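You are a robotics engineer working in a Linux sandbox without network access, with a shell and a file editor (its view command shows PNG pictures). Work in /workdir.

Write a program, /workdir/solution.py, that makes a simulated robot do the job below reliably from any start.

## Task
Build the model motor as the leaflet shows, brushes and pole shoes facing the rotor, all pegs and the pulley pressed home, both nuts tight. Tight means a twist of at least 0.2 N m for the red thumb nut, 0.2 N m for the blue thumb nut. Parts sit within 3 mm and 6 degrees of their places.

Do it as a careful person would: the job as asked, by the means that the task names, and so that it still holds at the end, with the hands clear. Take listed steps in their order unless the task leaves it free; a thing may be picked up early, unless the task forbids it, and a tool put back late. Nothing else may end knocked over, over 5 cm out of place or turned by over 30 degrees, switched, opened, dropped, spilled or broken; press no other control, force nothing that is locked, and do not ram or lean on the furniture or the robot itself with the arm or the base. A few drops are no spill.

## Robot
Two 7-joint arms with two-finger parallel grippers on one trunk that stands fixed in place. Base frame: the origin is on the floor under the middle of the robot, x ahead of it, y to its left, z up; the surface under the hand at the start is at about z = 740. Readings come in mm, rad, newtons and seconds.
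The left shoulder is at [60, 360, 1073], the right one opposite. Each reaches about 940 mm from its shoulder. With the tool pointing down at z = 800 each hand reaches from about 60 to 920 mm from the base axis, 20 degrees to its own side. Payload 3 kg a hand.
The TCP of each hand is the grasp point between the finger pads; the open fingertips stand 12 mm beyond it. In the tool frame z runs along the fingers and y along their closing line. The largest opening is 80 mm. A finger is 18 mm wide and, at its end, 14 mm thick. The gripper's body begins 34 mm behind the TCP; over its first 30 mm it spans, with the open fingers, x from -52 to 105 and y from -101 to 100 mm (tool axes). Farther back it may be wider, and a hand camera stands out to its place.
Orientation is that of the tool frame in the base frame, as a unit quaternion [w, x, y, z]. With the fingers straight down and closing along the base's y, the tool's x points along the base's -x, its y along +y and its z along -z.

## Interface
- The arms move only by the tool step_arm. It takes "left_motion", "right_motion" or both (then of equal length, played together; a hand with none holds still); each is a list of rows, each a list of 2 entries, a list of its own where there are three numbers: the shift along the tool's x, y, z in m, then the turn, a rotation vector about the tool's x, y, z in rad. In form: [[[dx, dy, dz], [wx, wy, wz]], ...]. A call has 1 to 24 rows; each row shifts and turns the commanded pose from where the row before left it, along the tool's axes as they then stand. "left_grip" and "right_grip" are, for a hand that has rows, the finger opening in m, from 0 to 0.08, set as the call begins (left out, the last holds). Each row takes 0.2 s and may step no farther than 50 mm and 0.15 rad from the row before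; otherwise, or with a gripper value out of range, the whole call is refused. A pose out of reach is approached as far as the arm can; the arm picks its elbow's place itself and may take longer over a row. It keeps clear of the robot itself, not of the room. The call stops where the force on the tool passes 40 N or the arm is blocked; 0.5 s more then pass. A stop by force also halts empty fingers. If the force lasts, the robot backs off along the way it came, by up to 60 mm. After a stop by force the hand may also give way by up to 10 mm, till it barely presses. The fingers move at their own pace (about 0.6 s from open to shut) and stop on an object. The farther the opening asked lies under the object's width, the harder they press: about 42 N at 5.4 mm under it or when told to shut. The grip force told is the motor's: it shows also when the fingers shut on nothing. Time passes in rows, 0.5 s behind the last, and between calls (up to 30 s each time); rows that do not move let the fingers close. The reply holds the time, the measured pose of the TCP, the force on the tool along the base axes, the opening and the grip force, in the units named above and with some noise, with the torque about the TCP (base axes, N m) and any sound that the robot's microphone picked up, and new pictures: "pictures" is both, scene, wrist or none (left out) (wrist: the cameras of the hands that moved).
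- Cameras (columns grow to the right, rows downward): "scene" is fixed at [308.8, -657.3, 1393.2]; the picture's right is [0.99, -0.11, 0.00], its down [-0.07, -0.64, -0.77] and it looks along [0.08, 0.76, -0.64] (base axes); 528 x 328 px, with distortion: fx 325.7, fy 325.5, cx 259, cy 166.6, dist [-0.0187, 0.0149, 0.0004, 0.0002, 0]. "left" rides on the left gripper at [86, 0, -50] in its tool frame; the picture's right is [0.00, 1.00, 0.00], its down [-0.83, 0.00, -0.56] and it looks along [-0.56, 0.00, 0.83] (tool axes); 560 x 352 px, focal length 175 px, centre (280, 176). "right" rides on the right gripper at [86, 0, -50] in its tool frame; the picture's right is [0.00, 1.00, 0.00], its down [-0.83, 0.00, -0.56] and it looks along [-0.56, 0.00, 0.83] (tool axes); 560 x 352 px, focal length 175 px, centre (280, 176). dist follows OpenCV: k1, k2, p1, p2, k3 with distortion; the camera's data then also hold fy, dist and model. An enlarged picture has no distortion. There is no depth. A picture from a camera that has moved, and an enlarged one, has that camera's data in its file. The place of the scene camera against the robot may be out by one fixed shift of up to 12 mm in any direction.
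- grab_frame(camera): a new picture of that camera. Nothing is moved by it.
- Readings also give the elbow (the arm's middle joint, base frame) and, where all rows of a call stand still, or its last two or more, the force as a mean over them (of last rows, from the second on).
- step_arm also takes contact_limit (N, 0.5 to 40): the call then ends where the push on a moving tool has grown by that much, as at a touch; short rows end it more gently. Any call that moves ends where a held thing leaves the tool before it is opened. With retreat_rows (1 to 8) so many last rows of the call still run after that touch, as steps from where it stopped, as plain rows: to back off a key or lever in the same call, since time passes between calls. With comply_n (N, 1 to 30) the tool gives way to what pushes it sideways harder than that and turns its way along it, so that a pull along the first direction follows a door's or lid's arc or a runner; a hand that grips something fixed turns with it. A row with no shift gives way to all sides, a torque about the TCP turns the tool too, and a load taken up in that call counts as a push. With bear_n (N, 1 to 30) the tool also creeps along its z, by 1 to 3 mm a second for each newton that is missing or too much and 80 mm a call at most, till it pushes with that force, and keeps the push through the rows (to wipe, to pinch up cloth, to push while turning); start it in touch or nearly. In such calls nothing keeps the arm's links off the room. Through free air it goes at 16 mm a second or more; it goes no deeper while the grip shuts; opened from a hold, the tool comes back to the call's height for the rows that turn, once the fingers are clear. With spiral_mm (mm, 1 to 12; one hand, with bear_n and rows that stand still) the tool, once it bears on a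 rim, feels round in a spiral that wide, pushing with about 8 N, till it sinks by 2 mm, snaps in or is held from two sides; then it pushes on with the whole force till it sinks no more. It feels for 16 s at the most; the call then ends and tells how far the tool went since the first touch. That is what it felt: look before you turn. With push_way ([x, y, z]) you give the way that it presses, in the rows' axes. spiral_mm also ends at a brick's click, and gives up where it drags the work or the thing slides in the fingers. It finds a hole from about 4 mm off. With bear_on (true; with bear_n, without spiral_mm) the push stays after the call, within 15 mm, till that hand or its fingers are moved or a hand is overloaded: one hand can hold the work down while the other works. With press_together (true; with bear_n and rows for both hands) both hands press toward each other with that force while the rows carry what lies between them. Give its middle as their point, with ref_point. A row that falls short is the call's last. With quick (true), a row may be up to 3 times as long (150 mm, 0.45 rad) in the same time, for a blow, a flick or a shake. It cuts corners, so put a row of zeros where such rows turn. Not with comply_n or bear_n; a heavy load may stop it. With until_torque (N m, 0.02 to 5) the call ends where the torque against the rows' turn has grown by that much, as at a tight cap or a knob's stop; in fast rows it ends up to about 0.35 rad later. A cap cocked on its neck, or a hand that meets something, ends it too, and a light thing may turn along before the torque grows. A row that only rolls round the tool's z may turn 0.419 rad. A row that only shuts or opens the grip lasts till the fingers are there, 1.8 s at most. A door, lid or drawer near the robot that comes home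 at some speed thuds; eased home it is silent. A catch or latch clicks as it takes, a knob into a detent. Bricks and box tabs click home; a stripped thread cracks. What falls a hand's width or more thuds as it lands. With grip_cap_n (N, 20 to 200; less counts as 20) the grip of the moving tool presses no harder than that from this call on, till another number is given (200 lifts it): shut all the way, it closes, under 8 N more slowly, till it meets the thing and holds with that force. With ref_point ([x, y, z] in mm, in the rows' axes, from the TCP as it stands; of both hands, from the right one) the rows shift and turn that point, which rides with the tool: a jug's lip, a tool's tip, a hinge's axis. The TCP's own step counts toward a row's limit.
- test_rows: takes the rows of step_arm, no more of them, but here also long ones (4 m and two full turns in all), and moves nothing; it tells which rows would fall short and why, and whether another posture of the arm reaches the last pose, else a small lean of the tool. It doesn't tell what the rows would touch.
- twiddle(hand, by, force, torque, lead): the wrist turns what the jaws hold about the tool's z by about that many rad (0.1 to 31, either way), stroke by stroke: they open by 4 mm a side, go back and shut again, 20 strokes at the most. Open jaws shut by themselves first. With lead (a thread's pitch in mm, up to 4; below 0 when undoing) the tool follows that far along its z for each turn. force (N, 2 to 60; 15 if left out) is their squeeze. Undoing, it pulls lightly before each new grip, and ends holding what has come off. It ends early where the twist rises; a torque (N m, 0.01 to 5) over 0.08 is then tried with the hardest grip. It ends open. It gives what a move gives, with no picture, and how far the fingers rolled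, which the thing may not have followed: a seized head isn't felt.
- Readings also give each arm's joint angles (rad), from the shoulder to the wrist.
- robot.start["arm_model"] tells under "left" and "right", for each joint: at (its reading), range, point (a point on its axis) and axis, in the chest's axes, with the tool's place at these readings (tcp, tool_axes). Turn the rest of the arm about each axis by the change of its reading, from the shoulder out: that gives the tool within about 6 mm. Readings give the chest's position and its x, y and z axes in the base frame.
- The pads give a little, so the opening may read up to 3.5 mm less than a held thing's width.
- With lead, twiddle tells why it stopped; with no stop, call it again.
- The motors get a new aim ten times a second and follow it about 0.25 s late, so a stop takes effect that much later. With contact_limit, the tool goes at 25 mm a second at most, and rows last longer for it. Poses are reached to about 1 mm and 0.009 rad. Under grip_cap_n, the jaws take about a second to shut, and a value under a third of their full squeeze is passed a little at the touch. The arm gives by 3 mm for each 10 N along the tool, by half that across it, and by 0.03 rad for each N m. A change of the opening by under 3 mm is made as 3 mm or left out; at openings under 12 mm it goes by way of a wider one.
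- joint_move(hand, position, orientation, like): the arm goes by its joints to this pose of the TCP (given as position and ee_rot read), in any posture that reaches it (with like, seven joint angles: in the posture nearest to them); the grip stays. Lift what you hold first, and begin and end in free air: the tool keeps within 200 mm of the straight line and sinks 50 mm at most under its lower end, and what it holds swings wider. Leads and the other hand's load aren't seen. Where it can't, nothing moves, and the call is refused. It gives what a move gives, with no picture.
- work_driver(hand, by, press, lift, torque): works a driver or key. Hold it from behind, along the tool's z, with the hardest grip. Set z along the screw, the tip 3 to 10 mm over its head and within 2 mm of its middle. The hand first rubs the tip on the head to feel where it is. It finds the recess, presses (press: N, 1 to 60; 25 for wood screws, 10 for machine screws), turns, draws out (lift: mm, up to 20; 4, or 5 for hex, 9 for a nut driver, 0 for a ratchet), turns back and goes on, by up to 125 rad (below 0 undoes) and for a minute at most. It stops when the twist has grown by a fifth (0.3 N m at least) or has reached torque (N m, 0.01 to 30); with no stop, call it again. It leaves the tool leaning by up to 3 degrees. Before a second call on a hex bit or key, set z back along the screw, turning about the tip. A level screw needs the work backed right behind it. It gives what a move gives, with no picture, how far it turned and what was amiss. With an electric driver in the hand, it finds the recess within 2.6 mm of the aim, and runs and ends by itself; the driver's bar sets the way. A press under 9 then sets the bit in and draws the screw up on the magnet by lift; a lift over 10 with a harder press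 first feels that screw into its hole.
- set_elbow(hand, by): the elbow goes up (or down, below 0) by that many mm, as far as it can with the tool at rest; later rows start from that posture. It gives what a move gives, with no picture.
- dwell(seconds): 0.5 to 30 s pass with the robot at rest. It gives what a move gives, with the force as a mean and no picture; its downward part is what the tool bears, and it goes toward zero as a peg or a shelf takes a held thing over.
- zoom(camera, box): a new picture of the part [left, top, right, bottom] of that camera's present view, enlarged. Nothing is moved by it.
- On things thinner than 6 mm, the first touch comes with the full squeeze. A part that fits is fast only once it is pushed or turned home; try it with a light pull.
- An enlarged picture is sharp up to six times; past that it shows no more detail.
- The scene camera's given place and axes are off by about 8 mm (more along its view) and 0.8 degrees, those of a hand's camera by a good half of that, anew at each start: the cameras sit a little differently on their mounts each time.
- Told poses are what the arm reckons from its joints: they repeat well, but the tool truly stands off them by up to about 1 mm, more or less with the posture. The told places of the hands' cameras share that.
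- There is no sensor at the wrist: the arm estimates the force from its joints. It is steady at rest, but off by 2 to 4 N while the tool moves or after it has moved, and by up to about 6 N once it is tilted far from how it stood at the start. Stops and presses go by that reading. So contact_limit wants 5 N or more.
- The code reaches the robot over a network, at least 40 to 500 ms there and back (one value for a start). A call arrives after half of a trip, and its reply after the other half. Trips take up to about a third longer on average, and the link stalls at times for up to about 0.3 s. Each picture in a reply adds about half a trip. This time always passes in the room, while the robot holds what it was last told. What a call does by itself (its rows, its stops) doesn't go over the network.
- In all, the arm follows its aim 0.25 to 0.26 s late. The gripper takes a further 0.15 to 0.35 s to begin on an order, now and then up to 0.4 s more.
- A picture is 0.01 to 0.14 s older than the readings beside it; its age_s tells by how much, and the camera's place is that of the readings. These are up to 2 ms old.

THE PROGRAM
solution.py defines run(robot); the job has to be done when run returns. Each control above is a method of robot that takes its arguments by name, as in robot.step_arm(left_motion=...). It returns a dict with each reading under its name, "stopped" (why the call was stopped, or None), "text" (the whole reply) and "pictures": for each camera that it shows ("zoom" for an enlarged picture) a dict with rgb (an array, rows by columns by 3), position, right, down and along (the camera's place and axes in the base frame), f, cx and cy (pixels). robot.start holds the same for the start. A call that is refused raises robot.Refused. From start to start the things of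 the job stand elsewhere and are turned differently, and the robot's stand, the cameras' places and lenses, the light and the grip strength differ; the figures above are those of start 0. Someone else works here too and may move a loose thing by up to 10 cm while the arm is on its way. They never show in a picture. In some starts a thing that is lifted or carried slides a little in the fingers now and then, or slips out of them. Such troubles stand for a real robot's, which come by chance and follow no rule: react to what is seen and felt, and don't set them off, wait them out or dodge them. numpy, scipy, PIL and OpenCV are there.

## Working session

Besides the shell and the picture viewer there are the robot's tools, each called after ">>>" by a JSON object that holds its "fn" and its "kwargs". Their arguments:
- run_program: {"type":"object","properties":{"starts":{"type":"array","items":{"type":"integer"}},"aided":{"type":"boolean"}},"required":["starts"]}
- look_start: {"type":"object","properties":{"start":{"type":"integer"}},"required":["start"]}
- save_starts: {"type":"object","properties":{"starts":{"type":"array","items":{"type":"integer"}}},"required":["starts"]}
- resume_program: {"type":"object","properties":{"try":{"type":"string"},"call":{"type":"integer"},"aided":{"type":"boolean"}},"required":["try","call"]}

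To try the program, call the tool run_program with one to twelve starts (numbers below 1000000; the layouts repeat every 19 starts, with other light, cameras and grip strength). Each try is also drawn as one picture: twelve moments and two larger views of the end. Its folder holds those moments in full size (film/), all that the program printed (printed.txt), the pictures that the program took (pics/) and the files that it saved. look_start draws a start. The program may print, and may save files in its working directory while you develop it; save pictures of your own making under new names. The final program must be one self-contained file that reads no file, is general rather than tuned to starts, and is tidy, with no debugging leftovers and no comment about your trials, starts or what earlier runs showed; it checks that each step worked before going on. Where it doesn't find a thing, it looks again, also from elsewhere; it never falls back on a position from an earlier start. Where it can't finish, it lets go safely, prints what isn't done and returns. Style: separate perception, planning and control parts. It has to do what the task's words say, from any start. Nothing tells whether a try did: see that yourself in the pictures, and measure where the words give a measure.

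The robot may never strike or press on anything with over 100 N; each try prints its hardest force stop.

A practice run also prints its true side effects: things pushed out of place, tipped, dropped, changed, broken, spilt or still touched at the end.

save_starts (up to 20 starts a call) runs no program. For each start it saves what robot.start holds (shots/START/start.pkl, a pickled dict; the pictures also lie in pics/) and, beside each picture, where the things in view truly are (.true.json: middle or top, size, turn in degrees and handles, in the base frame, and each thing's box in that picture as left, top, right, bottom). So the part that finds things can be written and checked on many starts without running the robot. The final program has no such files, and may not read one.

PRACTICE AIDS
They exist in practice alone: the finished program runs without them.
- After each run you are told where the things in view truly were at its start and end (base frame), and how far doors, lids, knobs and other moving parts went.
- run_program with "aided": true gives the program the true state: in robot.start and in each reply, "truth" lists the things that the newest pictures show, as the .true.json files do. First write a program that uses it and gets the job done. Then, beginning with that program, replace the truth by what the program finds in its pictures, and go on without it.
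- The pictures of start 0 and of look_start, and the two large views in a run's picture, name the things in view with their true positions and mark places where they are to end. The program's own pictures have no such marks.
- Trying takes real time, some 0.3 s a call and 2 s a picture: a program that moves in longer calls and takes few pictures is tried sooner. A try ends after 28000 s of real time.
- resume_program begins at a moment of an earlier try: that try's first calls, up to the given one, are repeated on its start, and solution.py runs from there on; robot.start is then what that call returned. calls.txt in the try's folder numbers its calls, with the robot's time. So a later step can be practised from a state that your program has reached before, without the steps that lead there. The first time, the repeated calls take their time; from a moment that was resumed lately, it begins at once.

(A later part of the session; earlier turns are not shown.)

>>> {"fn": "run_program", "kwargs": {"starts": [1,2,3,4,5,6,7,9,13,14,16,17]}}

```text
start 1: the program did not end by itself; ended at 46 s after 59 calls; force stops 0; side effects: none; picture: runs/027_start1/film.png
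truly, at the start (base frame, mm): motor rotor middle [339.0, 73.0, 770.0], turned -179.0 degrees; field coil middle [383.0, 305.0, 753.0], turned 84.0 degrees; field coil middle [466.0, -359.0, 753.0], turned -63.0 degrees; steel bridge middle [455.0, 365.0, 745.0], turned -86.0 degrees; black bearing post middle [558.0, 403.0, 747.0], turned 138.0 degrees; white bearing post middle [639.0, -37.0, 747.0], turned -66.0 degrees; black bearing cap middle [471.0, 390.0, 754.0], turned 94.0 degrees; white bearing cap middle [355.0, -96.0, 747.0], turned 4.0 degrees; orange pulley middle [475.0, -278.0, 762.0], turned 150.0 degrees; yellow brush holder middle [371.0, 490.0, 747.0], turned 6.0 degrees; green brush holder middle [380.0, -203.0, 747.0], turned 142.0 degrees; red pole shoe middle [637.0, 269.0, 755.0], turned -25.0 degrees; blue pole shoe middle [608.0, 116.0, 753.0], turned 30.0 degrees; red thumb nut middle [408.0, 219.0, 747.0], turned 114.0 degrees; blue thumb nut middle [335.0, -177.0, 747.0], turned 151.0 degrees; yellow patch lead middle [426.0, 654.0, 742.0]
truly, at the end (base frame, mm): motor rotor middle [339.0, 73.0, 770.0], turned -179.0 degrees; field coil middle [383.0, 305.0, 753.0], turned 84.0 degrees; field coil middle [466.0, -359.0, 753.0], turned -63.0 degrees; steel bridge middle [455.0, 365.0, 745.0], turned -86.0 degrees; black bearing post middle [558.0, 403.0, 747.0], turned 138.0 degrees; white bearing post middle [639.0, -37.0, 747.0], turned -66.0 degrees; black bearing cap middle [471.0, 390.0, 754.0], turned 94.0 degrees; white bearing cap middle [355.0, -96.0, 747.0], turned 4.0 degrees; orange pulley middle [475.0, -278.0, 762.0], turned 150.0 degrees; yellow brush holder middle [371.0, 490.0, 747.0], turned 6.0 degrees;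 green brush holder middle [380.0, -203.0, 747.0], turned 142.0 degrees; red pole shoe middle [637.0, 269.0, 755.0], turned -25.0 degrees; blue pole shoe middle [608.0, 116.0, 753.0], turned 30.0 degrees; red thumb nut middle [408.0, 219.0, 747.0], turned 114.0 degrees; blue thumb nut middle [335.0, -177.0, 747.0], turned 151.0 degrees; yellow patch lead middle [426.0, 654.0, 742.0]
truly, parts that move: teal kit box front wall turns from 90 (shut) to 0 (open) degrees: -0 at the start, -0 to -0 on the way, -0 at the end

start 2: the program ran to its end; ended at 636 s after 313 calls; force stops 0; side effects: none; picture: runs/027_start2/film.png
truly, at the start (base frame, mm): motor rotor middle [288.0, -28.0, 770.0], turned -174.0 degrees; field coil middle [332.0, 151.0, 753.0], turned -85.0 degrees; field coil middle [361.0, -193.0, 753.0], turned -153.0 degrees; steel bridge middle [448.0, 294.0, 745.0], turned -14.0 degrees; black bearing post middle [585.0, 39.0, 747.0], turned 130.0 degrees; white bearing post middle [589.0, -199.0, 747.0], turned 8.0 degrees; black bearing cap middle [472.0, 280.0, 754.0], turned 3.0 degrees; white bearing cap middle [294.0, -317.0, 747.0], turned 108.0 degrees; orange pulley middle [514.0, -417.0, 762.0], turned 148.0 degrees; yellow brush holder middle [410.0, 89.0, 747.0], turned 76.0 degrees; green brush holder middle [248.0, -256.0, 747.0], turned 164.0 degrees; red pole shoe middle [314.0, 247.0, 755.0], turned 3.0 degrees; blue pole shoe middle [449.0, -335.0, 753.0], turned -91.0 degrees; red thumb nut middle [598.0, 140.0, 747.0], turned -141.0 degrees; blue thumb nut middle [572.0, -128.0, 747.0], turned -104.0 degrees; motor parts holder middle [475.0, -255.0, 750.0], turned -90.0 degrees
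truly, at the end (base frame, mm): motor rotor middle [450.0, -49.0, 798.0], turned 180.0 degrees; field coil middle [332.0, 151.0, 753.0], turned -85.0 degrees; field coil middle [361.0, -193.0, 753.0], turned -153.0 degrees; steel bridge middle [448.0, 294.0, 745.0], turned -14.0 degrees; black bearing post middle [450.0, 24.0, 776.0], turned 90.0 degrees; white bearing post middle [450.0, -108.0, 776.0], turned -90.0 degrees; black bearing cap middle [476.0, 169.0, 767.0], turned -83.0 degrees; white bearing cap middle [294.0, -317.0, 747.0], turned 108.0 degrees; orange pulley middle [514.0, -417.0, 762.0], turned 148.0 degrees; yellow brush holder middle [410.0, 89.0, 747.0], turned 76.0 degrees; green brush holder middle [248.0, -256.0, 747.0], turned 164.0 degrees; red pole shoe middle [314.0, 247.0, 755.0], turned 3.0 degrees; blue pole shoe middle [433.0, -344.0, 753.0], turned -91.0 degrees; red thumb nut middle [598.0, 140.0, 747.0], turned -141.0 degrees; blue thumb nut middle [572.0, -128.0, 747.0], turned -104.0 degrees; pocket meter middle [435.0, -590.0, 748.0], turned -85.0 degrees
92 no hand can take the yellow brush holder
92 no hand can take the yellow brush holder
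92 no hand can take the yellow brush holder
313 not done: black cap, white cap, pulley, yellow brush holder,

start 3: the program ran to its end; ended at 820 s after 378 calls; force stops 0; side effects: none; picture: runs/027_start3/film.png
truly, at the start (base frame, mm): motor rotor middle [367.0, 6.0, 770.0], turned 177.0 degrees; field coil middle [354.0, 154.0, 753.0], turned -178.0 degrees; field coil middle [378.0, -143.0, 753.0], turned 79.0 degrees; steel bridge middle [521.0, 333.0, 745.0], turned 120.0 degrees; black bearing post middle [670.0, 290.0, 747.0], turned 121.0 degrees; white bearing post middle [578.0, -306.0, 747.0], turned 67.0 degrees; black bearing cap middle [482.0, 341.0, 753.0], turned 120.0 degrees; white bearing cap middle [366.0, -309.0, 747.0], turned -48.0 degrees; orange pulley middle [457.0, -341.0, 762.0], turned -173.0 degrees; yellow brush holder middle [383.0, 240.0, 747.0], turned 34.0 degrees; green brush holder middle [407.0, -233.0, 747.0], turned 83.0 degrees; red pole shoe middle [640.0, -87.0, 755.0], turned -52.0 degrees; blue pole shoe middle [628.0, -192.0, 753.0], turned 161.0 degrees; red thumb nut middle [639.0, 120.0, 747.0], turned -156.0 degrees; blue thumb nut middle [460.0, -403.0, 747.0], turned -4.0 degrees; motor parts holder middle [525.0, 205.0, 750.0], turned -90.0 degrees
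truly, at the end (base frame, mm): motor rotor middle [367.0, 6.0, 770.0], turned 177.0 degrees; field coil middle [354.0, 154.0, 753.0], turned -178.0 degrees; field coil middle [378.0, -143.0, 753.0], turned 79.0 degrees; steel bridge middle [521.0, 333.0, 745.0], turned 120.0 degrees; black bearing post middle [670.0, 290.0, 747.0], turned 121.0 degrees; white bearing post middle [578.0, -306.0, 747.0], turned 67.0 degrees; black bearing cap middle [482.0, 341.0, 753.0], turned 120.0 degrees; white bearing cap middle [366.0, -309.0, 747.0], turned -48.0 degrees; orange pulley middle [457.0, -341.0, 762.0], turned -173.0 degrees; yellow brush holder middle [383.0, 240.0, 747.0], turned 34.0 degrees; green brush holder middle [407.0, -233.0, 747.0], turned 83.0 degrees; red pole shoe middle [640.0, -87.0, 755.0], turned -52.0 degrees; blue pole shoe middle [628.0, -192.0, 753.0], turned 161.0 degrees; red thumb nut middle [639.0, 120.0, 747.0], turned -156.0 degrees; blue thumb nut middle [460.0, -403.0, 747.0], turned -4.0 degrees; yellow patch lead middle [426.0, 604.0, 742.0]
truly, parts that move: teal kit box wall top turns from 90 (shut) to 0 (open) degrees: -0 at the start, -0 to -0 on the way, -0 at the end; teal kit box inner wall turns from 90 (shut) to 0 (open) degrees: 0 at the start, 0 to 0 on the way, 0 at the end
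169 the black post was not found
235 the black post was not found
305 the black post was not found
378 not done: black post, white post, rotor, black cap, white ca

start 4: the program did not end by itself; ended at 48 s after 58 calls; force stops 0; side effects: none; picture: runs/027_start4/film.png
truly, at the start (base frame, mm): motor rotor middle [340.0, -127.0, 770.0], turned -176.0 degrees; field coil middle [278.0, 4.0, 753.0], turned 162.0 degrees; field coil middle [355.0, -310.0, 753.0], turned 88.0 degrees; steel bridge middle [509.0, -25.0, 745.0], turned -87.0 degrees; black bearing post middle [310.0, 154.0, 747.0], turned -143.0 degrees; white bearing post middle [580.0, -534.0, 747.0], turned 131.0 degrees; black bearing cap middle [581.0, 122.0, 747.0], turned -177.0 degrees; white bearing cap middle [377.0, -546.0, 747.0], turned 84.0 degrees; orange pulley middle [395.0, -470.0, 762.0], turned -175.0 degrees; yellow brush holder middle [601.0, -26.0, 747.0], turned -143.0 degrees; green brush holder middle [292.0, -378.0, 747.0], turned -10.0 degrees; red pole shoe middle [503.0, 249.0, 755.0], turned 57.0 degrees; blue pole shoe middle [554.0, -82.0, 755.0], turned -16.0 degrees; red thumb nut middle [274.0, -90.0, 747.0], turned 2.0 degrees; blue thumb nut middle [619.0, -354.0, 747.0], turned 67.0 degrees; motor parts holder middle [475.0, 55.0, 750.0], turned -90.0 degrees
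truly, at the end (base frame, mm): motor rotor middle [340.0, -127.0, 770.0], turned -176.0 degrees; field coil middle [278.0, 4.0, 753.0], turned 162.0 degrees; field coil middle [355.0, -310.0, 753.0], turned 88.0 degrees; steel bridge middle [509.0, -25.0, 745.0], turned -87.0 degrees; black bearing post middle [310.0, 154.0, 747.0], turned -143.0 degrees; white bearing post middle [580.0, -534.0, 747.0], turned 131.0 degrees; black bearing cap middle [581.0, 122.0, 747.0], turned -177.0 degrees; white bearing cap middle [377.0, -546.0, 747.0], turned 84.0 degrees; yellow brush holder middle [601.0, -26.0, 747.0], turned -143.0 degrees; red pole shoe middle [503.0, 249.0, 755.0], turned 57.0 degrees; blue pole shoe middle [554.0, -82.0, 755.0], turned -16.0 degrees; red thumb nut middle [274.0, -90.0, 747.0], turned 2.0 degrees; blue thumb nut middle [619.0, -354.0, 747.0], turned 67.0 degrees; motor leaflet middle [755.0, -16.0, 873.0], turned -90.0 degrees; yellow plug middle [497.0, 486.0, 746.0], turned -90.0 degrees; yellow patch lead middle [376.0, 454.0, 742.0]

start 5: the simulator could not run this start; take another

start 6: the simulator could not run this start; take another

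start 7: the program did not end by itself; ended at 86 s after 64 calls; force stops 0; side effects: none; picture: runs/027_start7/film.png
truly, at the start (base frame, mm): motor rotor middle [326.0, -43.0, 770.0], turned -167.0 degrees; field coil middle [597.0, 309.0, 753.0], turned -132.0 degrees; field coil middle [313.0, -351.0, 753.0], turned 123.0 degrees; steel bridge middle [303.0, 119.0, 745.0], turned 154.0 degrees; black bearing post middle [450.0, 272.0, 747.0], turned 114.0 degrees; white bearing post middle [472.0, -382.0, 747.0], turned -8.0 degrees; black bearing cap middle [585.0, -6.0, 747.0], turned 176.0 degrees; white bearing cap middle [437.0, -460.0, 747.0], turned -127.0 degrees; orange pulley middle [308.0, -261.0, 762.0], turned -159.0 degrees; yellow brush holder middle [453.0, 76.0, 747.0], turned -111.0 degrees; green brush holder middle [512.0, -370.0, 747.0], turned 151.0 degrees; red pole shoe middle [570.0, 90.0, 755.0], turned -82.0 degrees; blue pole shoe middle [596.0, -320.0, 753.0], turned 22.0 degrees; red thumb nut middle [296.0, 298.0, 747.0], turned 164.0 degrees; blue thumb nut middle [603.0, -74.0, 747.0], turned -136.0 degrees; motor parts holder middle [475.0, -255.0, 750.0], turned -90.0 degrees
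truly, at the end (base frame, mm): motor rotor middle [326.0, -43.0, 770.0], turned -167.0 degrees; field coil middle [597.0, 309.0, 753.0], turned -132.0 degrees; field coil middle [313.0, -351.0, 753.0], turned 123.0 degrees; steel bridge middle [303.0, 119.0, 745.0], turned 154.0 degrees; black bearing post middle [450.0, 272.0, 747.0], turned 114.0 degrees; white bearing post middle [472.0, -382.0, 747.0], turned -8.0 degrees; black bearing cap middle [585.0, -6.0, 747.0], turned 176.0 degrees; white bearing cap middle [437.0, -460.0, 747.0], turned -127.0 degrees; orange pulley middle [308.0, -261.0, 762.0], turned -159.0 degrees; yellow brush holder middle [453.0, 76.0, 747.0], turned -111.0 degrees; green brush holder middle [512.0, -370.0, 747.0], turned 151.0 degrees; red pole shoe middle [570.0, 90.0, 755.0], turned -82.0 degrees; blue pole shoe middle [596.0, -320.0, 753.0], turned 22.0 degrees; blue thumb nut middle [603.0, -74.0, 747.0], turned -136.0 degrees; motor base middle [450.0, -50.0, 751.0], turned -90.0 degrees; rotor rest middle [326.0, -46.0, 756.0], turned -77.0 degrees

start 9: the program did not end by itself; ended at 145 s after 69 calls; force stops 0; side effects: none; picture: runs/027_start9/film.png
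truly, at the start (base frame, mm): motor rotor middle [300.0, -124.0, 770.0], turned 170.0 degrees; field coil middle [583.0, -223.0, 753.0], turned -54.0 degrees; field coil middle [279.0, -319.0, 753.0], turned 73.0 degrees; steel bridge middle [648.0, 146.0, 745.0], turned -18.0 degrees; black bearing post middle [441.0, -28.0, 747.0], turned 0.0 degrees; white bearing post middle [266.0, -421.0, 747.0], turned 112.0 degrees; black bearing cap middle [628.0, 131.0, 757.0], turned 162.0 degrees; white bearing cap middle [376.0, -563.0, 747.0], turned 47.0 degrees; orange pulley middle [536.0, -480.0, 762.0], turned 169.0 degrees; yellow brush holder middle [342.0, 87.0, 747.0], turned -44.0 degrees; green brush holder middle [315.0, -480.0, 747.0], turned -166.0 degrees; red pole shoe middle [341.0, -317.0, 755.0], turned 3.0 degrees; blue pole shoe middle [568.0, -48.0, 753.0], turned -170.0 degrees; red thumb nut middle [276.0, 24.0, 747.0], turned 65.0 degrees; blue thumb nut middle [465.0, -538.0, 747.0], turned 154.0 degrees; motor leaflet middle [748.0, -175.0, 873.0], turned -95.0 degrees
truly, at the end (base frame, mm): motor rotor middle [300.0, -124.0, 770.0], turned 170.0 degrees; field coil middle [583.0, -223.0, 753.0], turned -54.0 degrees; field coil middle [279.0, -319.0, 753.0], turned 73.0 degrees; steel bridge middle [648.0, 146.0, 745.0], turned -18.0 degrees; black bearing post middle [441.0, -28.0, 747.0], turned 0.0 degrees; white bearing post middle [266.0, -421.0, 747.0], turned 112.0 degrees; black bearing cap middle [628.0, 131.0, 757.0], turned 162.0 degrees; white bearing cap middle [376.0, -563.0, 747.0], turned 47.0 degrees; orange pulley middle [536.0, -480.0, 762.0], turned 169.0 degrees; yellow brush holder middle [342.0, 87.0, 747.0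], turned -44.0 degrees; green brush holder middle [315.0, -480.0, 747.0], turned -166.0 degrees; red pole shoe middle [341.0, -317.0, 755.0], turned 3.0 degrees; blue pole shoe middle [568.0, -48.0, 753.0], turned -170.0 degrees; red thumb nut middle [276.0, 24.0, 747.0], turned 65.0 degrees; blue thumb nut middle [465.0, -538.0, 747.0], turned 154.0 degrees; motor base middle [450.0, -150.0, 751.0], turned -90.0 degrees

start 13: the program ran to its end; ended at 761 s after 357 calls; force stops 0; side effects: none; picture: runs/027_start13/film.png
truly, at the start (base frame, mm): motor rotor middle [311.0, -63.0, 770.0], turned -162.0 degrees; field coil middle [340.0, 67.0, 753.0], turned 96.0 degrees; field coil middle [553.0, 1.0, 753.0], turned 99.0 degrees; steel bridge middle [413.0, 322.0, 745.0], turned 175.0 degrees; black bearing post middle [516.0, 319.0, 747.0], turned 175.0 degrees; white bearing post middle [583.0, -239.0, 747.0], turned -85.0 degrees; black bearing cap middle [327.0, 291.0, 747.0], turned 9.0 degrees; white bearing cap middle [289.0, -300.0, 747.0], turned -66.0 degrees; orange pulley middle [357.0, -393.0, 762.0], turned -175.0 degrees; yellow brush holder middle [295.0, 161.0, 747.0], turned -75.0 degrees; green brush holder middle [588.0, -158.0, 747.0], turned 23.0 degrees; red pole shoe middle [467.0, 60.0, 772.0], turned 0.0 degrees; blue pole shoe middle [530.0, -394.0, 753.0], turned -160.0 degrees; red thumb nut middle [669.0, 167.0, 747.0], turned 70.0 degrees; blue thumb nut middle [302.0, -238.0, 747.0], turned 24.0 degrees; motor parts holder middle [442.0, 169.0, 750.0], turned -91.0 degrees
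truly, at the end (base frame, mm): motor rotor middle [450.0, -49.0, 798.0], turned -179.0 degrees; field coil middle [340.0, 67.0, 753.0], turned 96.0 degrees; field coil middle [553.0, 1.0, 753.0], turned 99.0 degrees; steel bridge middle [413.0, 322.0, 745.0], turned 175.0 degrees; black bearing post middle [450.0, 24.0, 776.0], turned 90.0 degrees; white bearing post middle [450.0, -108.0, 776.0], turned -90.0 degrees; black bearing cap middle [450.0, 24.0, 806.0], turned -90.0 degrees; white bearing cap middle [289.0, -300.0, 747.0], turned -66.0 degrees; orange pulley middle [357.0, -393.0, 762.0], turned -175.0 degrees; yellow brush holder middle [295.0, 161.0, 747.0], turned -75.0 degrees; green brush holder middle [588.0, -158.0, 747.0], turned 23.0 degrees; red pole shoe middle [466.0, 156.0, 775.0], turned 89.0 degrees; blue pole shoe middle [530.0, -394.0, 753.0], turned -160.0 degrees; red thumb nut middle [669.0, 167.0, 747.0], turned 70.0 degrees; blue thumb nut middle [302.0, -238.0, 747.0], turned 24.0 degrees; pocket meter middle [435.0, -590.0, 748.0], turned -85.0 degrees
123 the black post has moved
353 the left arm refused a move: it found no way there; nothing 
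354 the left arm refused a move: it found no way there; nothing 
357 not done: white cap, pulley, yellow brush holder, green brus

start 14: the program did not end by itself; ended at 139 s after 59 calls; force stops 0; side effects: none; picture: runs/027_start14/film.png
truly, at the start (base frame, mm): motor rotor middle [374.0, -114.0, 770.0], turned -177.0 degrees; field coil middle [347.0, 199.0, 753.0], turned 11.0 degrees; field coil middle [637.0, -168.0, 753.0], turned 67.0 degrees; steel bridge middle [447.0, 209.0, 745.0], turned -88.0 degrees; black bearing post middle [607.0, 217.0, 747.0], turned 58.0 degrees; white bearing post middle [486.0, -218.0, 756.0], turned -90.0 degrees; black bearing cap middle [647.0, 60.0, 747.0], turned 45.0 degrees; white bearing cap middle [644.0, -66.0, 747.0], turned 135.0 degrees; orange pulley middle [551.0, -445.0, 762.0], turned 167.0 degrees; yellow brush holder middle [350.0, 325.0, 747.0], turned 71.0 degrees; green brush holder middle [381.0, -268.0, 747.0], turned 98.0 degrees; red pole shoe middle [589.0, 326.0, 755.0], turned -65.0 degrees; blue pole shoe middle [612.0, -240.0, 753.0], turned 32.0 degrees; red thumb nut middle [347.0, 28.0, 747.0], turned 95.0 degrees; blue thumb nut middle [303.0, -118.0, 747.0], turned 11.0 degrees; motor base middle [500.0, -100.0, 751.0], turned -90.0 degrees
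truly, at the end (base frame, mm): motor rotor middle [374.0, -114.0, 770.0], turned -177.0 degrees; field coil middle [347.0, 199.0, 753.0], turned 11.0 degrees; field coil middle [637.0, -168.0, 753.0], turned 67.0 degrees; steel bridge middle [447.0, 209.0, 745.0], turned -88.0 degrees; black bearing post middle [607.0, 217.0, 747.0], turned 58.0 degrees; white bearing post middle [486.0, -218.0, 756.0], turned -90.0 degrees; black bearing cap middle [647.0, 60.0, 747.0], turned 45.0 degrees; white bearing cap middle [644.0, -66.0, 747.0], turned 135.0 degrees; orange pulley middle [551.0, -445.0, 762.0], turned 167.0 degrees; yellow brush holder middle [350.0, 325.0, 747.0], turned 71.0 degrees; green brush holder middle [381.0, -268.0, 747.0], turned 98.0 degrees; red pole shoe middle [589.0, 326.0, 755.0], turned -65.0 degrees; blue pole shoe middle [612.0, -240.0, 753.0], turned 32.0 degrees; red thumb nut middle [347.0, 28.0, 747.0], turned 95.0 degrees; blue thumb nut middle [303.0, -118.0, 747.0], turned 11.0 degrees; pocket meter middle [485.0, -640.0, 748.0], turned -85.0 degrees

start 16: the program ran to its end; ended at 509 s after 208 calls; force stops 0; side effects: none; picture: runs/027_start16/film.png
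truly, at the start (base frame, mm): motor rotor middle [465.0, -61.0, 770.0], turned 179.0 degrees; field coil middle [487.0, 157.0, 753.0], turned 46.0 degrees; field coil middle [429.0, -215.0, 753.0], turned 100.0 degrees; steel bridge middle [562.0, 255.0, 745.0], turned 71.0 degrees; black bearing post middle [641.0, 22.0, 751.0], turned -90.0 degrees; white bearing post middle [484.0, -306.0, 747.0], turned 149.0 degrees; black bearing cap middle [575.0, 233.0, 756.0], turned -109.0 degrees; white bearing cap middle [634.0, -414.0, 747.0], turned -164.0 degrees; orange pulley middle [499.0, -435.0, 762.0], turned 156.0 degrees; yellow brush holder middle [689.0, -47.0, 747.0], turned -92.0 degrees; green brush holder middle [573.0, -229.0, 747.0], turned -86.0 degrees; red pole shoe middle [754.0, -25.0, 755.0], turned 148.0 degrees; blue pole shoe middle [728.0, -390.0, 753.0], turned -61.0 degrees; red thumb nut middle [746.0, 132.0, 747.0], turned -85.0 degrees; blue thumb nut middle [480.0, -503.0, 747.0], turned 175.0 degrees; motor parts holder middle [625.0, 106.0, 750.0], turned -90.0 degrees
truly, at the end (base frame, mm): motor rotor middle [465.0, -61.0, 770.0], turned 179.0 degrees; field coil middle [487.0, 157.0, 753.0], turned 46.0 degrees; field coil middle [429.0, -215.0, 753.0], turned 100.0 degrees; steel bridge middle [562.0, 255.0, 745.0], turned 71.0 degrees; black bearing post middle [600.0, -26.0, 776.0], turned -90.0 degrees; white bearing post middle [475.0, -320.0, 747.0], turned 0.0 degrees; black bearing cap middle [575.0, 233.0, 756.0], turned -109.0 degrees; white bearing cap middle [634.0, -414.0, 747.0], turned -164.0 degrees; orange pulley middle [499.0, -435.0, 762.0], turned 156.0 degrees; yellow brush holder middle [745.0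, 48.0, 747.0], turned -26.0 degrees; green brush holder middle [494.0, -229.0, 747.0], turned -86.0 degrees; red pole shoe middle [754.0, -25.0, 755.0], turned 148.0 degrees; blue pole shoe middle [728.0, -390.0, 753.0], turned -61.0 degrees; red thumb nut middle [746.0, 132.0, 747.0], turned -85.0 degrees; blue thumb nut middle [480.0, -503.0, 747.0], turned 175.0 degrees; pocket meter middle [585.0, -640.0, 748.0], turned -85.0 degrees
183 the bridge is not where it was seen
198 the right arm refused a move: it found no way there; nothing
199 the right arm refused a move: it found no way there; nothing
208 not done: white post, rotor, black cap, white cap, pulley, y

start 17: the program ran to its end; ended at 658 s after 305 calls; force stops 0; side effects: none; picture: runs/027_start17/film.png
truly, at the start (base frame, mm): motor rotor middle [326.0, -134.0, 770.0], turned 178.0 degrees; field coil middle [340.0, 258.0, 753.0], turned -143.0 degrees; field coil middle [412.0, -363.0, 753.0], turned 174.0 degrees; steel bridge middle [462.0, 165.0, 745.0], turned 51.0 degrees; black bearing post middle [636.0, 114.0, 747.0], turned -167.0 degrees; white bearing post middle [331.0, -320.0, 747.0], turned -53.0 degrees; black bearing cap middle [393.0, -28.0, 747.0], turned -121.0 degrees; white bearing cap middle [304.0, -424.0, 747.0], turned -154.0 degrees; orange pulley middle [404.0, -461.0, 762.0], turned -157.0 degrees; yellow brush holder middle [617.0, -142.0, 747.0], turned 125.0 degrees; green brush holder middle [547.0, -474.0, 747.0], turned -64.0 degrees; red pole shoe middle [336.0, 36.0, 755.0], turned 66.0 degrees; blue pole shoe middle [617.0, -56.0, 753.0], turned 31.0 degrees; red thumb nut middle [354.0, 109.0, 747.0], turned 117.0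 degrees; blue thumb nut middle [642.0, -336.0, 747.0], turned -119.0 degrees; motor parts holder middle [525.0, -355.0, 750.0], turned -90.0 degrees
truly, at the end (base frame, mm): motor rotor middle [500.0, -149.0, 798.0], turned -179.0 degrees; field coil middle [340.0, 258.0, 753.0], turned -143.0 degrees; field coil middle [412.0, -363.0, 753.0], turned 174.0 degrees; steel bridge middle [462.0, 165.0, 745.0], turned 51.0 degrees; black bearing post middle [500.0, -76.0, 776.0], turned -90.0 degrees; white bearing post middle [500.0, -208.0, 776.0], turned -90.0 degrees; black bearing cap middle [500.0, -342.0, 767.0], turned -87.0 degrees; white bearing cap middle [304.0, -424.0, 747.0], turned -154.0 degrees; orange pulley middle [404.0, -461.0, 762.0], turned -157.0 degrees; yellow brush holder middle [617.0, -142.0, 747.0], turned 125.0 degrees; green brush holder middle [547.0, -474.0, 747.0], turned -64.0 degrees; red pole shoe middle [336.0, 36.0, 755.0], turned 66.0 degrees; blue pole shoe middle [501.0, 43.0, 773.0], turned -90.0 degrees; red thumb nut middle [354.0, 109.0, 747.0], turned 117.0 degrees; blue thumb nut middle [642.0, -336.0, 747.0], turned -119.0 degrees; pocket meter middle [485.0, -690.0, 748.0], turned -85.0 degrees
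182 the white post has slipped out of the right hand
292 the right arm refused a move: it found no way there; nothing
293 the right arm refused a move: it found no way there; nothing
305 not done: black cap, white cap, pulley, yellow brush holder,
```

```bash
cd /workdir; free -m; nproc; ls runs | tail -20; wc -l src/*; ls runs/027_start1; cat runs/027_start1/printed.txt | tail -20; tail -5 runs/027_start1/log.txt; tail -5 runs/027_start1/calls.txt
```

```text
               total        used        free      shared  buff/cache   available
Mem:            3984         338        3590          13         279        3646
Swap:              0           0           0
2
019_start0
020_start0
021_start0
022_start0
023_start0
024_start0
025_start0
026_start0
027_start1
027_start13
027_start14
027_start16
027_start17
027_start2
027_start3
027_start4
027_start5
027_start6
027_start7
027_start9
   241 src/a_geometry.py
   272 src/b_kit.py
   216 src/c_vision.py
   289 src/d_search.py
    85 src/e_kinematics.py
   561 src/f_planner.py
   167 src/g_arm.py
    83 src/h_mover.py
   315 src/i_lookout.py
   265 src/j_fitter.py
   146 src/k_job.py
  2640 total
calls.txt
film
film.png
log.txt
pics
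printed.txt
solution.py
 31 26.8 join l  [ 449.3  640.4 1010.3] F [ 0.4 -0.1  1.3] w 79.9 
 32 30.5 join r  [ 721.9 -479.9 1042.1] F [0.1 1.  0.8] w 79.9 
 39 35.1 join r  [ 492.2 -480.7 1042.3] F [0.6 0.6 1.4] w 79.9 
 46 39.1 join r  [ 492.3 -159.9 1042.7] F [-0.5  1.3 -0.3] w 79.9 
 53 43.8 join r  [ 722.1 -159.7 1042.8] F [-0.1  0.8  1.3] w 79.9 
55 45.0 s grab_frame
56 45.2 s zoom
57 45.3 s zoom
58 45.4 s zoom
59 45.5 s zoom
```

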